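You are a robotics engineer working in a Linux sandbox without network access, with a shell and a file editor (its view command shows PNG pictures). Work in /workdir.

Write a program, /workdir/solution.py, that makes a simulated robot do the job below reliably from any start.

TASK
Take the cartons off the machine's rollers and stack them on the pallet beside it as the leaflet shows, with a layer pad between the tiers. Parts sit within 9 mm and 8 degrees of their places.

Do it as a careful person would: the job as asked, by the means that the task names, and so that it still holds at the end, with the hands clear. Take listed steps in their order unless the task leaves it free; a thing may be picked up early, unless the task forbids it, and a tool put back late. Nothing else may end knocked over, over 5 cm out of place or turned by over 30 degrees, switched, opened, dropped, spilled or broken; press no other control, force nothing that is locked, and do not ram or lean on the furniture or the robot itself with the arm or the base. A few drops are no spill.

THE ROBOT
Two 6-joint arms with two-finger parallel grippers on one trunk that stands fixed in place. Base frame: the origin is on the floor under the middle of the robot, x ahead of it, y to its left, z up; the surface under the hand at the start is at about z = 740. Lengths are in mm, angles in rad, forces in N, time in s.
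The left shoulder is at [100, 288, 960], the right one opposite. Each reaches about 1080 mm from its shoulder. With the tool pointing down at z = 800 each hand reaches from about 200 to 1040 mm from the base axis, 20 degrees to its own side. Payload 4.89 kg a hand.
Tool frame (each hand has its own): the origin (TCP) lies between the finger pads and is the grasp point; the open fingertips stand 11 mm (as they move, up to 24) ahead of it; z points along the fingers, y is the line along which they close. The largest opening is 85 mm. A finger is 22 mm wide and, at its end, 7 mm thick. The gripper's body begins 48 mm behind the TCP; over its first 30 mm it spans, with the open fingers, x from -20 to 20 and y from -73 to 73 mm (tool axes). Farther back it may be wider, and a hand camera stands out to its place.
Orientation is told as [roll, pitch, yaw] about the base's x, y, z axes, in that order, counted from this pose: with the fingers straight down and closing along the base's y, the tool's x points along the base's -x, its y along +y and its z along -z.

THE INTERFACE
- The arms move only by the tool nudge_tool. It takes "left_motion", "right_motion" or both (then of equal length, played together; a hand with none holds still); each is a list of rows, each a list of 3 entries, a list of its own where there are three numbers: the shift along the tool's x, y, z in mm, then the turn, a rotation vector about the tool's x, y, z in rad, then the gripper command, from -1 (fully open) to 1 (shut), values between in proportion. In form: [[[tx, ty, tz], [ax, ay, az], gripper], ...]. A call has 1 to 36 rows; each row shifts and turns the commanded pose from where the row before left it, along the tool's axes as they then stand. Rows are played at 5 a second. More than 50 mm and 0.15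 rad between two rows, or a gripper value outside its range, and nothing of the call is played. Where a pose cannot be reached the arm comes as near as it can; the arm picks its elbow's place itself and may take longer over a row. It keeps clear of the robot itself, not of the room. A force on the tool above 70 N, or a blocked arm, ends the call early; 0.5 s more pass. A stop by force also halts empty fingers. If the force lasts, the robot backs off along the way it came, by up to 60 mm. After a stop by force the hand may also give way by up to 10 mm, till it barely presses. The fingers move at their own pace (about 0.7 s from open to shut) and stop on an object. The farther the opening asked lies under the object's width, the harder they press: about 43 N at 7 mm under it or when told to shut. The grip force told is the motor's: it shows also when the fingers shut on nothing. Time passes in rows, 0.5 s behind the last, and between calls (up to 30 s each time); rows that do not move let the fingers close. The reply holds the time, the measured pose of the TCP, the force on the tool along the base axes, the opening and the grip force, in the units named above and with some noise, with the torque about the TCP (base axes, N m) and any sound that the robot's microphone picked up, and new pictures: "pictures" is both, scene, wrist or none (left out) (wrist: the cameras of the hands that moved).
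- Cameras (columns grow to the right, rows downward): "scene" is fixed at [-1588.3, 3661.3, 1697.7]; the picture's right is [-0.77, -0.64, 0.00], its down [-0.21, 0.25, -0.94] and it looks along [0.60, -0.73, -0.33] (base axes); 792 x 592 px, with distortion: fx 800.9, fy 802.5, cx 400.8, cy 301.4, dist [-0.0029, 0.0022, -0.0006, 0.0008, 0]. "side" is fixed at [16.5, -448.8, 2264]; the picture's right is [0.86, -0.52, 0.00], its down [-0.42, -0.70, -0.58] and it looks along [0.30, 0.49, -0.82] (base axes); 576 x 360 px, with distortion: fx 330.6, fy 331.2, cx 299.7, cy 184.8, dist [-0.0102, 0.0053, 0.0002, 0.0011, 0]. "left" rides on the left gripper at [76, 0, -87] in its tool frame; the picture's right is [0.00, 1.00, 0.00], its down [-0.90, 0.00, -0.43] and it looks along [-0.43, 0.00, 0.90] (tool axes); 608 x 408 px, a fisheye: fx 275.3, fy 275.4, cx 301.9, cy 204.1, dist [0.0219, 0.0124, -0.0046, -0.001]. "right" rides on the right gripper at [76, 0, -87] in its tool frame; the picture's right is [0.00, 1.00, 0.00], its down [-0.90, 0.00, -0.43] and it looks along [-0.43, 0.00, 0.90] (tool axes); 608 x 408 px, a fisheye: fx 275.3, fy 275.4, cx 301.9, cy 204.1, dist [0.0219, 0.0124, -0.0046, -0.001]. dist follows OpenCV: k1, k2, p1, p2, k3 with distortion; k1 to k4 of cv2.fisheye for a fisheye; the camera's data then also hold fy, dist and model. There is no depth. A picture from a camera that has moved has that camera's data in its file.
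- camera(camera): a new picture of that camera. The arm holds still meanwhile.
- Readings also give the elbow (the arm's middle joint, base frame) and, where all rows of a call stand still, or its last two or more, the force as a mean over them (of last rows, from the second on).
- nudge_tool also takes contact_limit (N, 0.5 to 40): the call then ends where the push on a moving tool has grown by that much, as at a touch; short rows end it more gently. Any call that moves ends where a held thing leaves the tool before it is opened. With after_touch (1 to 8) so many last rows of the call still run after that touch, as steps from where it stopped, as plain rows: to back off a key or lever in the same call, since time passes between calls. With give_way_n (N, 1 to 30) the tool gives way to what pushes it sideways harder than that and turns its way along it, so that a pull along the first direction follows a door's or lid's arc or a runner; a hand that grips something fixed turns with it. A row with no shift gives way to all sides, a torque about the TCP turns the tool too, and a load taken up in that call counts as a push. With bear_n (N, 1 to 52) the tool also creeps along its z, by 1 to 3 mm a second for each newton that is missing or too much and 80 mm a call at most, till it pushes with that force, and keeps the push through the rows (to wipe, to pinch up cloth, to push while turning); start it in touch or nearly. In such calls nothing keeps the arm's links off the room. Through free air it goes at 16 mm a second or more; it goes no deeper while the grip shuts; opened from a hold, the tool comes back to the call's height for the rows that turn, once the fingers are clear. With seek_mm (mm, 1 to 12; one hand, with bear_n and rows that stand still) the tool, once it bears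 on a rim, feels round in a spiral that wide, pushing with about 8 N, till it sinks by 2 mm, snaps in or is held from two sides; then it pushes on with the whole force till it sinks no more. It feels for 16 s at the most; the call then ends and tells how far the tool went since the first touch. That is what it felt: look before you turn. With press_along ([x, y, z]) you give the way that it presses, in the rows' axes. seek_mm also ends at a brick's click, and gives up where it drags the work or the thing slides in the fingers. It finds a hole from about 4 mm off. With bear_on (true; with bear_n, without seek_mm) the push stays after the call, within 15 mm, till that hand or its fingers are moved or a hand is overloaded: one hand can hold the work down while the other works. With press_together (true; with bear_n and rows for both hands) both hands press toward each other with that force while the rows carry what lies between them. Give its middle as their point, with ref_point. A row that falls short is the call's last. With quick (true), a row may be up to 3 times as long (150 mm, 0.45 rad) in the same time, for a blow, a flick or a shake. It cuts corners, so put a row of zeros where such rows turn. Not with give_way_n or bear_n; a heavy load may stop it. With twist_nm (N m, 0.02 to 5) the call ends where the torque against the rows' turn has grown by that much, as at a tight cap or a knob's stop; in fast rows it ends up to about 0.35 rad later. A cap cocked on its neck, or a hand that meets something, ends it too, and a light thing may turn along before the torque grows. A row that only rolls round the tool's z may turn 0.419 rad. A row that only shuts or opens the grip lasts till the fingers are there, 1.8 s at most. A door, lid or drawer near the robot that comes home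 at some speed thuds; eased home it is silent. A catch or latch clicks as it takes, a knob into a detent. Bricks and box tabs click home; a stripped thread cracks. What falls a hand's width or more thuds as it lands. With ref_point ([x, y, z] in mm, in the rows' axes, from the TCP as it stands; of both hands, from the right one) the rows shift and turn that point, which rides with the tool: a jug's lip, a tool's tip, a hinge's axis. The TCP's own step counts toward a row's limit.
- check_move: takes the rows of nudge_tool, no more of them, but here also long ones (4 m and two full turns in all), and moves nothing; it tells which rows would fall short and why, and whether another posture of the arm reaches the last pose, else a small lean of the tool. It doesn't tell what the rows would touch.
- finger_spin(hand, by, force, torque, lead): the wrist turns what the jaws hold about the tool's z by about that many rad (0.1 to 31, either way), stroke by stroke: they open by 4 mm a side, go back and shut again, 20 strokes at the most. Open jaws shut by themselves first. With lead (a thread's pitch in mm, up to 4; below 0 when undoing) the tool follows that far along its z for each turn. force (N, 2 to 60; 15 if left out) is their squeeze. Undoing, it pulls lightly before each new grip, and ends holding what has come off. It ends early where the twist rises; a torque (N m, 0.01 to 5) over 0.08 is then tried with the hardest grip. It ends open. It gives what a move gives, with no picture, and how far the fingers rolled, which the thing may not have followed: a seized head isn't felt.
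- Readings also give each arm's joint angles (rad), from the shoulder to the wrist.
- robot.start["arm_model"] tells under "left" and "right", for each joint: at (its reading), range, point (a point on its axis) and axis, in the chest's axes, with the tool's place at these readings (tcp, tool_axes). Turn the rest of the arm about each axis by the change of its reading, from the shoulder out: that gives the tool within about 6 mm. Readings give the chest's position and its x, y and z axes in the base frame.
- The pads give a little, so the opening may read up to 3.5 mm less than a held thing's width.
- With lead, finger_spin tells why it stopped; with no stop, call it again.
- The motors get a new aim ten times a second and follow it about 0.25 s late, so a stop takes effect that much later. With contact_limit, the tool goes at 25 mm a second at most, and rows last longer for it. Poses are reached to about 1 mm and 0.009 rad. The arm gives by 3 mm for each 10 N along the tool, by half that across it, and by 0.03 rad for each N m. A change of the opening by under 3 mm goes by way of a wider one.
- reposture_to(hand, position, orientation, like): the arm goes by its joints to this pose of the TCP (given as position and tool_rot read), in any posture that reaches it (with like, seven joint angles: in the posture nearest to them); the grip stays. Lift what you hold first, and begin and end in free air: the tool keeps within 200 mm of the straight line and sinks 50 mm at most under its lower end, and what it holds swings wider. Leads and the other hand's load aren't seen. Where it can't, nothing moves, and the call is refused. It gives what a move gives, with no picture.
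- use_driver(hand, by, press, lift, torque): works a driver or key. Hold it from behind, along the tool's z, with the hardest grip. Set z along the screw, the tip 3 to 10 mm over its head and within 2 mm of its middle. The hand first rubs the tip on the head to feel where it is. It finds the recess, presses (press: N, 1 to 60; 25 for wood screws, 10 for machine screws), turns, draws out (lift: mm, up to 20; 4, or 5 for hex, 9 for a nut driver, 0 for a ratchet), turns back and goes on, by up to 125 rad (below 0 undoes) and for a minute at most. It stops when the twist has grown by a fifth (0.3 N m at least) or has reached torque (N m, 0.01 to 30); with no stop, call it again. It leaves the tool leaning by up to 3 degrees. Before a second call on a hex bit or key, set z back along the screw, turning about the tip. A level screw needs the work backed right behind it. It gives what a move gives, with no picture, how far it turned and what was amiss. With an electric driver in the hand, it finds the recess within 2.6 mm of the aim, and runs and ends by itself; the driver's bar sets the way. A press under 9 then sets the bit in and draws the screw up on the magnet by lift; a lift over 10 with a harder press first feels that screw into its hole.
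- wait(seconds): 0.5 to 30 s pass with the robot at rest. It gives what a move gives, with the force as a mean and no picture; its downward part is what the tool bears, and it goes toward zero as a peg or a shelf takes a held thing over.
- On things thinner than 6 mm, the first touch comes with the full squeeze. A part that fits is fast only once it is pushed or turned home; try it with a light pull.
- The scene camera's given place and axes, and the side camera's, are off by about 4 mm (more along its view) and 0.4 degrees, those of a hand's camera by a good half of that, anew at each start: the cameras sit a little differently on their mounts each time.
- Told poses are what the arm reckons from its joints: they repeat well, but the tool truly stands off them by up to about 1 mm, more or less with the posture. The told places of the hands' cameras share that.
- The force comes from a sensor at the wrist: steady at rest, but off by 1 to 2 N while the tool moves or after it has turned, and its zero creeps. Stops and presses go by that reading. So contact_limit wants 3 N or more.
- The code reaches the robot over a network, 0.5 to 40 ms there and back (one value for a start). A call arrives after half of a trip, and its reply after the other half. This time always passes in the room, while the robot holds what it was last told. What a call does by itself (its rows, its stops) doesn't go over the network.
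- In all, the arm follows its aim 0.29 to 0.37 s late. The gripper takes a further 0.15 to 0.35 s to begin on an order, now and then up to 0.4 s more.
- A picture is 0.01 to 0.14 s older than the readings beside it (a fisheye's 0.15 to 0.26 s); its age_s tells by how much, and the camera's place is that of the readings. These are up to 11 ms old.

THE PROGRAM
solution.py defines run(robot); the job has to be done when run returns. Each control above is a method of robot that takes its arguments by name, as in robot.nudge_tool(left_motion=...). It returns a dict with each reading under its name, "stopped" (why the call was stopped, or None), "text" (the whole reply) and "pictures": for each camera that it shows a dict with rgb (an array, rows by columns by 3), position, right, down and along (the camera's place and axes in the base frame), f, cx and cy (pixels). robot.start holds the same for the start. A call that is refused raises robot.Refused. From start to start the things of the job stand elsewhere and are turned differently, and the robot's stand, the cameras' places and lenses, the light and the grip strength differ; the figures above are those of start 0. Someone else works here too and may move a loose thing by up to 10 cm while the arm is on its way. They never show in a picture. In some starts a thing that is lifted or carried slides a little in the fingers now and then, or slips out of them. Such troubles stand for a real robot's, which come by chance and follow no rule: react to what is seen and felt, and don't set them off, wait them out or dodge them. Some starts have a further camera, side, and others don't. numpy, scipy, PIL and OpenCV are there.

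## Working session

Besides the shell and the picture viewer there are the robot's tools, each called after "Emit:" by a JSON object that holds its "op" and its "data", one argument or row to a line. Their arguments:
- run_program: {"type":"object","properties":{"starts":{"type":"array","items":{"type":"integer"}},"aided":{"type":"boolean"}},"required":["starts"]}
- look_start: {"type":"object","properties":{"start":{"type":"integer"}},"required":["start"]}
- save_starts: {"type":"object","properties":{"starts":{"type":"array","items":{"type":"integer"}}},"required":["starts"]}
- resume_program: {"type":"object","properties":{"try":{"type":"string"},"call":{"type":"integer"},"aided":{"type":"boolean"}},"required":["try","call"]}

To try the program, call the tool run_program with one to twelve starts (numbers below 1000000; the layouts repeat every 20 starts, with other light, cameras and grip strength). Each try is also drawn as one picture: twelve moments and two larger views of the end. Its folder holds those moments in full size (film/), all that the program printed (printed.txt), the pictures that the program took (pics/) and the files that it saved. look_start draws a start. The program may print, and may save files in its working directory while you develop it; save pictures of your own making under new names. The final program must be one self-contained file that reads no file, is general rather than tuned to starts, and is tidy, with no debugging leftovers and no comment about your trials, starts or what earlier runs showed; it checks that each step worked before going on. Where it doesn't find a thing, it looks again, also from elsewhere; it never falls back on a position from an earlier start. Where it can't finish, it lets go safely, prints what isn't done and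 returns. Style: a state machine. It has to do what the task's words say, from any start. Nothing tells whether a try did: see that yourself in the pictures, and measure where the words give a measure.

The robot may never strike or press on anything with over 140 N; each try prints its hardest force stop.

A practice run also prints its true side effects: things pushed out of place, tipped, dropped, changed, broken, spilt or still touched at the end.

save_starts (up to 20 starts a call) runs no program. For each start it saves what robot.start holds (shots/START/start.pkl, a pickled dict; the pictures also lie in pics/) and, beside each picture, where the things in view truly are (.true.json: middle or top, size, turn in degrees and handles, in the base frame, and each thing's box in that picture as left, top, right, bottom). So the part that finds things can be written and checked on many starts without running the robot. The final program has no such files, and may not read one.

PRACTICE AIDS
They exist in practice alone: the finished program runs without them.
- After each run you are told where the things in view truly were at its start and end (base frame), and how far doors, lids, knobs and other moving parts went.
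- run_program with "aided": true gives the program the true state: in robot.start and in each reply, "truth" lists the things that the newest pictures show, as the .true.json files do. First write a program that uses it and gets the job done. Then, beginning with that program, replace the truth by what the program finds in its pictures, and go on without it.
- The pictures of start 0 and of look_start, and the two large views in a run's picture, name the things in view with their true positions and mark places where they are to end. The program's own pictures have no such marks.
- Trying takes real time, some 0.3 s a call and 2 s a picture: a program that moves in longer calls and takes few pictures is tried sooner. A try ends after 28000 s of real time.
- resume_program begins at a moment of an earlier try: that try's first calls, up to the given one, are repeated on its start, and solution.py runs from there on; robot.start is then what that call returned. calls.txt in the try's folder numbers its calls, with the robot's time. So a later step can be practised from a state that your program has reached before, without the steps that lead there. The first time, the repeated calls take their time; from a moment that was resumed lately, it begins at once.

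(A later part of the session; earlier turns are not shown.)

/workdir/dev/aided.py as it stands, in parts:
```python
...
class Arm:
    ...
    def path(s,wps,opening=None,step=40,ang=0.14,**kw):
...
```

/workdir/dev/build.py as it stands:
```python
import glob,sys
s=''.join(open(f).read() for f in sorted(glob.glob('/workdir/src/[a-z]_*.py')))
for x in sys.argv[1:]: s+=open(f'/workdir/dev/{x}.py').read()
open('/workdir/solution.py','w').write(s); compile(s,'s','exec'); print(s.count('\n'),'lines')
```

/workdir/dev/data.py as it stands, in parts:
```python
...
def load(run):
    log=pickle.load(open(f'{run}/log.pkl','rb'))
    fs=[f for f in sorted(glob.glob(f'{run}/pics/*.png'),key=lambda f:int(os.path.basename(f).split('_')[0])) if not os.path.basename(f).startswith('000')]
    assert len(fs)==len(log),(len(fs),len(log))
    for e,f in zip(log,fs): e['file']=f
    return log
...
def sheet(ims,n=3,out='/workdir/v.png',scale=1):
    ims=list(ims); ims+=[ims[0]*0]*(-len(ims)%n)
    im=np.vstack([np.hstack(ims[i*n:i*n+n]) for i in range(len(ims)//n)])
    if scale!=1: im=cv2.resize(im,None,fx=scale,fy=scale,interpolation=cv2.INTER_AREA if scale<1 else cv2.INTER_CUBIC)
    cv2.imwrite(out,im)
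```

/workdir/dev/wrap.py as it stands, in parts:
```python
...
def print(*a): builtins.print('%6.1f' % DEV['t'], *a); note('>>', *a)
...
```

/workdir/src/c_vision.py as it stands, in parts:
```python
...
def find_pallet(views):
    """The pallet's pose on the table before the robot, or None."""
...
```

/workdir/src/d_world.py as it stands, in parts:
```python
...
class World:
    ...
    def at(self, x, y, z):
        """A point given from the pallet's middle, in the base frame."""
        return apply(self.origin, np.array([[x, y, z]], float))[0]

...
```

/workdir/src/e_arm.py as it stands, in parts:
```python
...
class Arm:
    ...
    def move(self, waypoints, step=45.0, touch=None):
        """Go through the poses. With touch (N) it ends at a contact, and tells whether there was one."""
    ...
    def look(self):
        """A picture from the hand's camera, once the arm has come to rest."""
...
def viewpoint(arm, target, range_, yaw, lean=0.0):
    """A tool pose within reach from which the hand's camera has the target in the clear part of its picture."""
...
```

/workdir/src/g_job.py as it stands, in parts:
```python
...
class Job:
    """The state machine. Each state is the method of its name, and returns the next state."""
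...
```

```bash
cd /workdir && ls shots/3 shots/3/pics; python3 - <<'E'
import json,glob
for n in (0,3,7):
    for f in sorted(glob.glob(f'/workdir/shots/{n}/pics/*.true.json')):
        d=json.load(open(f)); d=d if isinstance(d,list) else d.get('things',d)
        print(n,f[-20:],[t for t in d if t['name']=='leaflet'])
E
```

```text
shots/3:
pics
start.pkl

shots/3/pics:
000_left.json
000_left.png
000_left.true.json
000_right.json
000_right.png
000_right.true.json
000_scene.json
000_scene.png
000_scene.true.json
000_side.json
000_side.png
000_side.true.json
0 s/000_left.true.json []
0 /000_right.true.json []
0 /000_scene.true.json []
0 s/000_side.true.json []
3 s/000_left.true.json [{'name': 'leaflet', 'centre': [916.0, -424.0, 873.0], 'size': [420.0, 193.0, 265.0], 'yaw': -97.0, 'tilt': 0, 'foot_top_z': [740.0, 1005.0], 'box': [-21, 234, 154, 407]}]
3 /000_right.true.json [{'name': 'leaflet', 'centre': [916.0, -424.0, 873.0], 'size': [420.0, 193.0, 265.0], 'yaw': -97.0, 'tilt': 0, 'foot_top_z': [740.0, 1005.0], 'box': [82, 252, 314, 451]}]
3 /000_scene.true.json [{'name': 'leaflet', 'centre': [916.0, -424.0, 873.0], 'size': [420.0, 193.0, 265.0], 'yaw': -97.0, 'tilt': 0, 'foot_top_z': [740.0, 1005.0], 'box': [412, 166, 468, 214]}]
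3 s/000_side.true.json [{'name': 'leaflet', 'centre': [916.0, -424.0, 873.0], 'size': [420.0, 193.0, 265.0], 'yaw': -97.0, 'tilt': 0, 'foot_top_z': [740.0, 1005.0], 'box': [423, 169, 514, 260]}]
7 s/000_left.true.json []
7 /000_right.true.json []
7 /000_scene.true.json []
7 s/000_side.true.json []
```

```bash
cd /workdir && python3 -c "
import cv2
a=cv2.imread('leaf5.png'); print(a.shape); cv2.imwrite('v.png',cv2.resize(a,None,fx=.55,fy=.55,interpolation=cv2.INTER_AREA))"
```

```text
(1200, 1920, 3)
```

View /workdir/v.png

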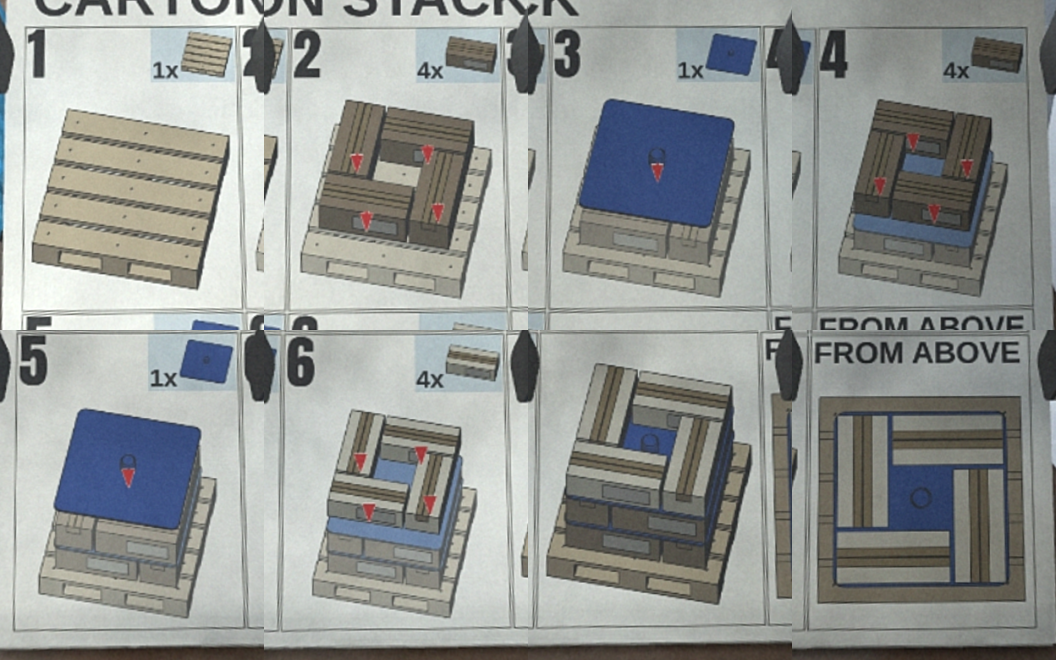

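```bash
cd /workdir && cat > dev/leaf.py <<'E'


def run(robot):
    job = Job(robot); job.find_pallet(); arm = job.right
    arm.move([viewpoint(arm, job.world.at(290, -290, 873), 300, 0, 0.65)])
    arm.look()
E
python3 dev/build.py leaf
```

```text
1511 lines
```

Emit:
{"op": "run_program", "data": {
  "starts": [0,1,2,3,4,6,7,8,9],
  "aided": true
}}

```text
start 0: the program ran to its end; ended at 6 s after 4 calls; force stops 0; side effects: none; picture: runs/012_start0/film.png
truly, at the start (base frame, mm): small brown carton middle [547.0, 182.0, 816.0], turned 0.0 degrees; small brown carton middle [783.0, 182.0, 816.0], turned 1.0 degrees; small brown carton middle [665.0, 434.0, 816.0], turned 1.0 degrees; small brown carton middle [547.0, 350.0, 816.0], turned 1.0 degrees; layer pad middle [546.0, -279.0, 751.0], turned 159.0 degrees; small brown carton middle [783.0, 434.0, 816.0], turned 1.0 degrees; small brown carton middle [665.0, 350.0, 816.0], turned 1.0 degrees; small brown carton middle [546.0, 274.0, 816.0], turned 2.0 degrees; small brown carton middle [665.0, 266.0, 816.0], turned 0.0 degrees; layer pad middle [787.0, -290.0, 751.0], turned -90.0 degrees; small white carton middle [547.0, 434.0, 812.0], turned 1.0 degrees; small white carton middle [665.0, 182.0, 812.0], turned 1.0 degrees; small white carton middle [783.0, 350.0, 812.0], turned 0.0 degrees; small white carton middle [783.0, 266.0, 812.0], turned -1.0 degrees; small pallet middle [685.0, -32.0, 759.0], turned -90.0 degrees
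truly, at the end (base frame, mm): small brown carton middle [547.0, 182.0, 816.0], turned 0.0 degrees; small brown carton middle [783.0, 182.0, 816.0], turned 1.0 degrees; small brown carton middle [665.0, 434.0, 816.0], turned 1.0 degrees; small brown carton middle [547.0, 350.0, 816.0], turned 1.0 degrees; layer pad middle [546.0, -279.0, 751.0], turned 159.0 degrees; small brown carton middle [783.0, 434.0, 816.0], turned 1.0 degrees; small brown carton middle [665.0, 350.0, 816.0], turned 1.0 degrees; small brown carton middle [546.0, 274.0, 816.0], turned 2.0 degrees; small brown carton middle [665.0, 266.0, 816.0], turned 0.0 degrees; layer pad middle [787.0, -290.0, 751.0], turned -90.0 degrees; small white carton middle [547.0, 434.0, 812.0], turned 1.0 degrees; small white carton middle [665.0, 182.0, 812.0], turned 1.0 degrees; small white carton middle [783.0, 350.0, 812.0], turned 0.0 degrees; small white carton middle [783.0, 266.0, 812.0], turned -1.0 degrees; leaflet middle [1034.0, -266.0, 873.0], turned -86.0 degrees

start 1: the program ran to its end; ended at 7 s after 4 calls; force stops 0; side effects: none; picture: runs/012_start1/film.png
truly, at the start (base frame, mm): small brown carton middle [447.0, 182.0, 816.0], turned 0.0 degrees; small brown carton middle [683.0, 182.0, 816.0], turned 1.0 degrees; small brown carton middle [565.0, 434.0, 816.0], turned 1.0 degrees; small brown carton middle [447.0, 350.0, 816.0], turned 1.0 degrees; layer pad middle [481.0, -286.0, 751.0], turned 82.0 degrees; small brown carton middle [683.0, 434.0, 816.0], turned 1.0 degrees; small brown carton middle [565.0, 350.0, 816.0], turned 1.0 degrees; small brown carton middle [447.0, 266.0, 816.0], turned 1.0 degrees; small brown carton middle [565.0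, 266.0, 816.0], turned 0.0 degrees; layer pad middle [680.0, -305.0, 751.0], turned -90.0 degrees; small white carton middle [447.0, 434.0, 812.0], turned 1.0 degrees; small white carton middle [565.0, 182.0, 812.0], turned 1.0 degrees; small white carton middle [683.0, 350.0, 812.0], turned 0.0 degrees; small white carton middle [683.0, 266.0, 812.0], turned -1.0 degrees; small pallet middle [585.0, -32.0, 759.0], turned -90.0 degrees; leaflet middle [897.0, -317.0, 873.0], turned -87.0 degrees
truly, at the end (base frame, mm): small brown carton middle [447.0, 182.0, 816.0], turned 0.0 degrees; small brown carton middle [683.0, 182.0, 816.0], turned 1.0 degrees; small brown carton middle [565.0, 434.0, 816.0], turned 1.0 degrees; small brown carton middle [447.0, 350.0, 816.0], turned 1.0 degrees; layer pad middle [481.0, -286.0, 751.0], turned 82.0 degrees; small brown carton middle [683.0, 434.0, 816.0], turned 1.0 degrees; small brown carton middle [565.0, 350.0, 816.0], turned 1.0 degrees; small brown carton middle [447.0, 266.0, 816.0], turned 1.0 degrees; small brown carton middle [565.0, 266.0, 816.0], turned 0.0 degrees; layer pad middle [680.0, -305.0, 751.0], turned -90.0 degrees; small white carton middle [447.0, 434.0, 812.0], turned 1.0 degrees; small white carton middle [565.0, 182.0, 812.0], turned 1.0 degrees; small white carton middle [683.0, 350.0, 812.0], turned 0.0 degrees; small white carton middle [683.0, 266.0, 812.0], turned -1.0 degrees; leaflet middle [897.0, -317.0, 873.0], turned -87.0 degrees

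start 2: the program ran to its end; ended at 7 s after 4 calls; force stops 0; side effects: none; picture: runs/012_start2/film.png
truly, at the start (base frame, mm): small brown carton middle [547.0, 182.0, 816.0], turned 0.0 degrees; small brown carton middle [783.0, 182.0, 816.0], turned 1.0 degrees; small brown carton middle [665.0, 434.0, 816.0], turned 1.0 degrees; small brown carton middle [547.0, 350.0, 816.0], turned 1.0 degrees; layer pad middle [554.0, -265.0, 751.0], turned 89.0 degrees; small brown carton middle [783.0, 434.0, 816.0], turned 1.0 degrees; small brown carton middle [665.0, 350.0, 816.0], turned 1.0 degrees; small brown carton middle [547.0, 266.0, 816.0], turned 1.0 degrees; small brown carton middle [665.0, 266.0, 816.0], turned 0.0 degrees; layer pad middle [760.0, -340.0, 751.0], turned -86.0 degrees; small white carton middle [547.0, 434.0, 812.0], turned 1.0 degrees; small white carton middle [665.0, 182.0, 812.0], turned 1.0 degrees; small white carton middle [783.0, 350.0, 812.0], turned 0.0 degrees; small white carton middle [783.0, 266.0, 812.0], turned -1.0 degrees; small pallet middle [685.0, -32.0, 759.0], turned -90.0 degrees
truly, at the end (base frame, mm): small brown carton middle [547.0, 182.0, 816.0], turned 0.0 degrees; small brown carton middle [783.0, 182.0, 816.0], turned 1.0 degrees; small brown carton middle [665.0, 434.0, 816.0], turned 1.0 degrees; small brown carton middle [547.0, 350.0, 816.0], turned 1.0 degrees; layer pad middle [554.0, -265.0, 751.0], turned 89.0 degrees; small brown carton middle [783.0, 434.0, 816.0], turned 1.0 degrees; small brown carton middle [665.0, 350.0, 816.0], turned 1.0 degrees; small brown carton middle [547.0, 266.0, 816.0], turned 1.0 degrees; small brown carton middle [665.0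, 266.0, 816.0], turned 0.0 degrees; layer pad middle [760.0, -340.0, 751.0], turned -86.0 degrees; small white carton middle [547.0, 434.0, 812.0], turned 1.0 degrees; small white carton middle [665.0, 182.0, 812.0], turned 1.0 degrees; small white carton middle [783.0, 350.0, 812.0], turned 0.0 degrees; small white carton middle [783.0, 266.0, 812.0], turned -1.0 degrees; leaflet middle [994.0, -273.0, 873.0], turned -93.0 degrees

start 3: the program ran to its end; ended at 7 s after 4 calls; force stops 0; side effects: none; picture: runs/012_start3/film.png
truly, at the start (base frame, mm): small brown carton middle [447.0, 82.0, 816.0], turned 0.0 degrees; small brown carton middle [683.0, 82.0, 816.0], turned 1.0 degrees; small brown carton middle [565.0, 334.0, 816.0], turned 1.0 degrees; small brown carton middle [447.0, 250.0, 816.0], turned 1.0 degrees; layer pad middle [467.0, -441.0, 751.0], turned 64.0 degrees; small brown carton middle [683.0, 334.0, 816.0], turned 1.0 degrees; small brown carton middle [565.0, 250.0, 816.0], turned 1.0 degrees; small brown carton middle [447.0, 166.0, 816.0], turned 1.0 degrees; small brown carton middle [565.0, 166.0, 816.0], turned 0.0 degrees; layer pad middle [690.0, -389.0, 751.0], turned -91.0 degrees; small white carton middle [447.0, 334.0, 812.0], turned 1.0 degrees; small white carton middle [565.0, 82.0, 812.0], turned 1.0 degrees; small white carton middle [683.0, 250.0, 812.0], turned 0.0 degrees; small white carton middle [683.0, 166.0, 812.0], turned -1.0 degrees; small pallet middle [585.0, -132.0, 759.0], turned -90.0 degrees; leaflet middle [916.0, -424.0, 873.0], turned -97.0 degrees
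truly, at the end (base frame, mm): small brown carton middle [447.0, 82.0, 816.0], turned 0.0 degrees; small brown carton middle [683.0, 82.0, 816.0], turned 1.0 degrees; small brown carton middle [565.0, 334.0, 816.0], turned 1.0 degrees; small brown carton middle [447.0, 250.0, 816.0], turned 1.0 degrees; layer pad middle [467.0, -441.0, 751.0], turned 64.0 degrees; small brown carton middle [683.0, 334.0, 816.0], turned 1.0 degrees; small brown carton middle [565.0, 250.0, 816.0], turned 1.0 degrees; small brown carton middle [447.0, 166.0, 816.0], turned 1.0 degrees; small brown carton middle [565.0, 166.0, 816.0], turned 0.0 degrees; layer pad middle [690.0, -389.0, 751.0], turned -91.0 degrees; small white carton middle [447.0, 334.0, 812.0], turned 1.0 degrees; small white carton middle [565.0, 82.0, 812.0], turned 1.0 degrees; small white carton middle [683.0, 250.0, 812.0], turned 0.0 degrees; small white carton middle [683.0, 166.0, 812.0], turned -1.0 degrees; leaflet middle [916.0, -424.0, 873.0], turned -97.0 degrees

start 4: the program ran to its end; ended at 8 s after 4 calls; force stops 0; side effects: none; picture: runs/012_start4/film.png
truly, at the start (base frame, mm): small brown carton middle [597.0, 82.0, 816.0], turned 0.0 degrees; small brown carton middle [833.0, 82.0, 816.0], turned 1.0 degrees; small brown carton middle [715.0, 334.0, 816.0], turned 1.0 degrees; small brown carton middle [597.0, 250.0, 816.0], turned 1.0 degrees; layer pad middle [650.0, -427.0, 751.0], turned -92.0 degrees; small brown carton middle [833.0, 334.0, 816.0], turned 1.0 degrees; small brown carton middle [715.0, 250.0, 816.0], turned 1.0 degrees; small brown carton middle [597.0, 166.0, 816.0], turned 1.0 degrees; small brown carton middle [715.0, 166.0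, 816.0], turned 0.0 degrees; layer pad middle [868.0, -377.0, 751.0], turned 90.0 degrees; small white carton middle [597.0, 334.0, 812.0], turned 1.0 degrees; small white carton middle [715.0, 82.0, 812.0], turned 1.0 degrees; small white carton middle [833.0, 250.0, 812.0], turned 0.0 degrees; small white carton middle [833.0, 166.0, 812.0], turned -1.0 degrees; small pallet middle [735.0, -132.0, 759.0], turned -90.0 degrees
truly, at the end (base frame, mm): small brown carton middle [597.0, 82.0, 816.0], turned 0.0 degrees; small brown carton middle [833.0, 82.0, 816.0], turned 1.0 degrees; small brown carton middle [715.0, 334.0, 816.0], turned 1.0 degrees; small brown carton middle [597.0, 250.0, 816.0], turned 1.0 degrees; layer pad middle [650.0, -427.0, 751.0], turned -92.0 degrees; small brown carton middle [833.0, 334.0, 816.0], turned 1.0 degrees; small brown carton middle [715.0, 250.0, 816.0], turned 1.0 degrees; small brown carton middle [597.0, 166.0, 816.0], turned 1.0 degrees; small brown carton middle [715.0, 166.0, 816.0], turned 0.0 degrees; layer pad middle [868.0, -377.0, 751.0], turned 90.0 degrees; small white carton middle [597.0, 334.0, 812.0], turned 1.0 degrees; small white carton middle [715.0, 82.0, 812.0], turned 1.0 degrees; small white carton middle [833.0, 250.0, 812.0], turned 0.0 degrees; small white carton middle [833.0, 166.0, 812.0], turned -1.0 degrees; leaflet middle [1094.0, -386.0, 873.0], turned -93.0 degrees

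start 6: the program ran to its end; ended at 7 s after 4 calls; force stops 0; side effects: none; picture: runs/012_start6/film.png
truly, at the start (base frame, mm): small brown carton middle [447.0, 132.0, 816.0], turned 0.0 degrees; small brown carton middle [683.0, 132.0, 816.0], turned 1.0 degrees; small brown carton middle [565.0, 384.0, 816.0], turned 1.0 degrees; small brown carton middle [447.0, 300.0, 816.0], turned 1.0 degrees; layer pad middle [460.0, -401.0, 751.0], turned -90.0 degrees; small brown carton middle [683.0, 384.0, 816.0], turned 1.0 degrees; small brown carton middle [565.0, 300.0, 816.0], turned 1.0 degrees; small brown carton middle [447.0, 216.0, 816.0], turned 1.0 degrees; small brown carton middle [565.0, 216.0, 816.0], turned 0.0 degrees; layer pad middle [668.0, -387.0, 751.0], turned -79.0 degrees; small white carton middle [447.0, 384.0, 812.0], turned 1.0 degrees; small white carton middle [565.0, 132.0, 812.0], turned 1.0 degrees; small white carton middle [683.0, 300.0, 812.0], turned 0.0 degrees; small white carton middle [683.0, 216.0, 812.0], turned -1.0 degrees; small pallet middle [585.0, -82.0, 759.0], turned -90.0 degrees
truly, at the end (base frame, mm): small brown carton middle [447.0, 132.0, 816.0], turned 0.0 degrees; small brown carton middle [683.0, 132.0, 816.0], turned 1.0 degrees; small brown carton middle [565.0, 384.0, 816.0], turned 1.0 degrees; small brown carton middle [447.0, 300.0, 816.0], turned 1.0 degrees; layer pad middle [460.0, -401.0, 751.0], turned -90.0 degrees; small brown carton middle [683.0, 384.0, 816.0], turned 1.0 degrees; small brown carton middle [565.0, 300.0, 816.0], turned 1.0 degrees; small brown carton middle [447.0, 216.0, 816.0], turned 1.0 degrees; small brown carton middle [565.0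, 216.0, 816.0], turned 0.0 degrees; layer pad middle [668.0, -387.0, 751.0], turned -79.0 degrees; small white carton middle [447.0, 384.0, 812.0], turned 1.0 degrees; small white carton middle [565.0, 132.0, 812.0], turned 1.0 degrees; small white carton middle [683.0, 300.0, 812.0], turned 0.0 degrees; small white carton middle [683.0, 216.0, 812.0], turned -1.0 degrees; leaflet middle [914.0, -376.0, 873.0], turned -81.0 degrees

start 7: the program ran to its end; ended at 7 s after 4 calls; force stops 0; side effects: none; picture: runs/012_start7/film.png
truly, at the start (base frame, mm): small brown carton middle [497.0, 82.0, 816.0], turned 0.0 degrees; small brown carton middle [733.0, 82.0, 816.0], turned 1.0 degrees; small brown carton middle [615.0, 334.0, 816.0], turned 1.0 degrees; small brown carton middle [497.0, 250.0, 816.0], turned 1.0 degrees; layer pad middle [536.0, -337.0, 751.0], turned -95.0 degrees; small brown carton middle [733.0, 334.0, 816.0], turned 1.0 degrees; small brown carton middle [615.0, 250.0, 816.0], turned 1.0 degrees; small brown carton middle [497.0, 166.0, 816.0], turned 1.0 degrees; small brown carton middle [615.0, 166.0, 816.0], turned 0.0 degrees; layer pad middle [764.0, -425.0, 751.0], turned -71.0 degrees; small white carton middle [497.0, 334.0, 812.0], turned 1.0 degrees; small white carton middle [615.0, 82.0, 812.0], turned 1.0 degrees; small white carton middle [733.0, 250.0, 812.0], turned 0.0 degrees; small white carton middle [733.0, 166.0, 812.0], turned -1.0 degrees; small pallet middle [635.0, -132.0, 759.0], turned -90.0 degrees
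truly, at the end (base frame, mm): small brown carton middle [497.0, 82.0, 816.0], turned 0.0 degrees; small brown carton middle [733.0, 82.0, 816.0], turned 1.0 degrees; small brown carton middle [615.0, 334.0, 816.0], turned 1.0 degrees; small brown carton middle [497.0, 250.0, 816.0], turned 1.0 degrees; layer pad middle [536.0, -337.0, 751.0], turned -95.0 degrees; small brown carton middle [733.0, 334.0, 816.0], turned 1.0 degrees; small brown carton middle [615.0, 250.0, 816.0], turned 1.0 degrees; small brown carton middle [497.0, 166.0, 816.0], turned 1.0 degrees; small brown carton middle [615.0, 166.0, 816.0], turned 0.0 degrees; layer pad middle [764.0, -425.0, 751.0], turned -71.0 degrees; small white carton middle [497.0, 334.0, 812.0], turned 1.0 degrees; small white carton middle [615.0, 82.0, 812.0], turned 1.0 degrees; small white carton middle [733.0, 250.0, 812.0], turned 0.0 degrees; small white carton middle [733.0, 166.0, 812.0], turned -1.0 degrees; leaflet middle [994.0, -326.0, 873.0], turned -89.0 degrees

start 8: the program ran to its end; ended at 8 s after 4 calls; force stops 0; side effects: none; picture: runs/012_start8/film.png
truly, at the start (base frame, mm): small brown carton middle [547.0, 132.0, 816.0], turned 0.0 degrees; small brown carton middle [783.0, 132.0, 816.0], turned 1.0 degrees; small brown carton middle [665.0, 384.0, 816.0], turned 1.0 degrees; small brown carton middle [547.0, 300.0, 816.0], turned 1.0 degrees; layer pad middle [561.0, -424.0, 751.0], turned -10.0 degrees; small brown carton middle [783.0, 384.0, 816.0], turned 1.0 degrees; small brown carton middle [665.0, 300.0, 816.0], turned 1.0 degrees; small brown carton middle [547.0, 216.0, 816.0], turned 1.0 degrees; small brown carton middle [665.0,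 216.0, 816.0], turned 0.0 degrees; layer pad middle [821.0, -319.0, 751.0], turned -87.0 degrees; small white carton middle [547.0, 384.0, 812.0], turned 1.0 degrees; small white carton middle [665.0, 132.0, 812.0], turned 1.0 degrees; small white carton middle [783.0, 300.0, 812.0], turned 0.0 degrees; small white carton middle [783.0, 216.0, 812.0], turned -1.0 degrees; small pallet middle [685.0, -82.0, 759.0], turned -90.0 degrees
truly, at the end (base frame, mm): small brown carton middle [547.0, 132.0, 816.0], turned 0.0 degrees; small brown carton middle [783.0, 132.0, 816.0], turned 1.0 degrees; small brown carton middle [665.0, 384.0, 816.0], turned 1.0 degrees; small brown carton middle [547.0, 300.0, 816.0], turned 1.0 degrees; layer pad middle [561.0, -424.0, 751.0], turned -10.0 degrees; small brown carton middle [783.0, 384.0, 816.0], turned 1.0 degrees; small brown carton middle [665.0, 300.0, 816.0], turned 1.0 degrees; small brown carton middle [547.0, 216.0, 816.0], turned 1.0 degrees; small brown carton middle [665.0, 216.0, 816.0], turned 0.0 degrees; layer pad middle [821.0, -319.0, 751.0], turned -87.0 degrees; small white carton middle [547.0, 384.0, 812.0], turned 1.0 degrees; small white carton middle [665.0, 132.0, 812.0], turned 1.0 degrees; small white carton middle [783.0, 300.0, 812.0], turned 0.0 degrees; small white carton middle [783.0, 216.0, 812.0], turned -1.0 degrees; leaflet middle [1048.0, -326.0, 873.0], turned -92.0 degrees

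start 9: the program ran to its end; ended at 8 s after 4 calls; force stops 0; side effects: none; picture: runs/012_start9/film.png
truly, at the start (base frame, mm): small brown carton middle [547.0, 82.0, 816.0], turned 0.0 degrees; small brown carton middle [783.0, 82.0, 816.0], turned 1.0 degrees; small brown carton middle [665.0, 334.0, 816.0], turned 1.0 degrees; small brown carton middle [545.0, 264.0, 816.0], turned 2.0 degrees; layer pad middle [569.0, -407.0, 751.0], turned -91.0 degrees; small brown carton middle [783.0, 334.0, 816.0], turned 1.0 degrees; small brown carton middle [665.0, 250.0, 816.0], turned 1.0 degrees; small brown carton middle [546.0, 162.0, 816.0], turned -1.0 degrees; small brown carton middle [665.0, 166.0, 816.0], turned 0.0 degrees; layer pad middle [783.0, -384.0, 751.0], turned 83.0 degrees; small white carton middle [547.0, 334.0, 812.0], turned 1.0 degrees; small white carton middle [665.0, 82.0, 812.0], turned 1.0 degrees; small white carton middle [783.0, 250.0, 812.0], turned 0.0 degrees; small white carton middle [783.0, 166.0, 812.0], turned -1.0 degrees; small pallet middle [685.0, -132.0, 759.0], turned -90.0 degrees
truly, at the end (base frame, mm): small brown carton middle [547.0, 82.0, 816.0], turned 0.0 degrees; small brown carton middle [783.0, 82.0, 816.0], turned 1.0 degrees; small brown carton middle [665.0, 334.0, 816.0], turned 1.0 degrees; small brown carton middle [545.0, 264.0, 816.0], turned 2.0 degrees; layer pad middle [569.0, -407.0, 751.0], turned -91.0 degrees; small brown carton middle [783.0, 334.0, 816.0], turned 1.0 degrees; small brown carton middle [665.0, 250.0, 816.0], turned 1.0 degrees; small brown carton middle [546.0, 162.0, 816.0], turned -1.0 degrees; small brown carton middle [665.0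, 166.0, 816.0], turned 0.0 degrees; layer pad middle [783.0, -384.0, 751.0], turned 83.0 degrees; small white carton middle [547.0, 334.0, 812.0], turned 1.0 degrees; small white carton middle [665.0, 82.0, 812.0], turned 1.0 degrees; small white carton middle [783.0, 250.0, 812.0], turned 0.0 degrees; small white carton middle [783.0, 166.0, 812.0], turned -1.0 degrees; leaflet middle [1022.0, -339.0, 873.0], turned -91.0 degrees
```

```bash
cd /workdir && cat > dev/leafsheet.py <<'E'
import cv2,glob,sys,numpy as np
sys.path.insert(0,'/workdir/dev'); from data import sheet
ims=[]
for r in sys.argv[1:]:
    f=sorted(glob.glob(r+'/pics/*right.png'),key=lambda f:int(f.split('/')[-1].split('_')[0]))[-1]
    im=cv2.resize(cv2.imread(f)[10:260,90:490],None,fx=1.5,fy=1.5,interpolation=cv2.INTER_CUBIC); cv2.putText(im,r[-3:],(5,20),0,.7,(0,0,255),2); ims.append(im)
sheet(ims,3)
E
python3 dev/leafsheet.py runs/012_*
```

```text
(no output)
```

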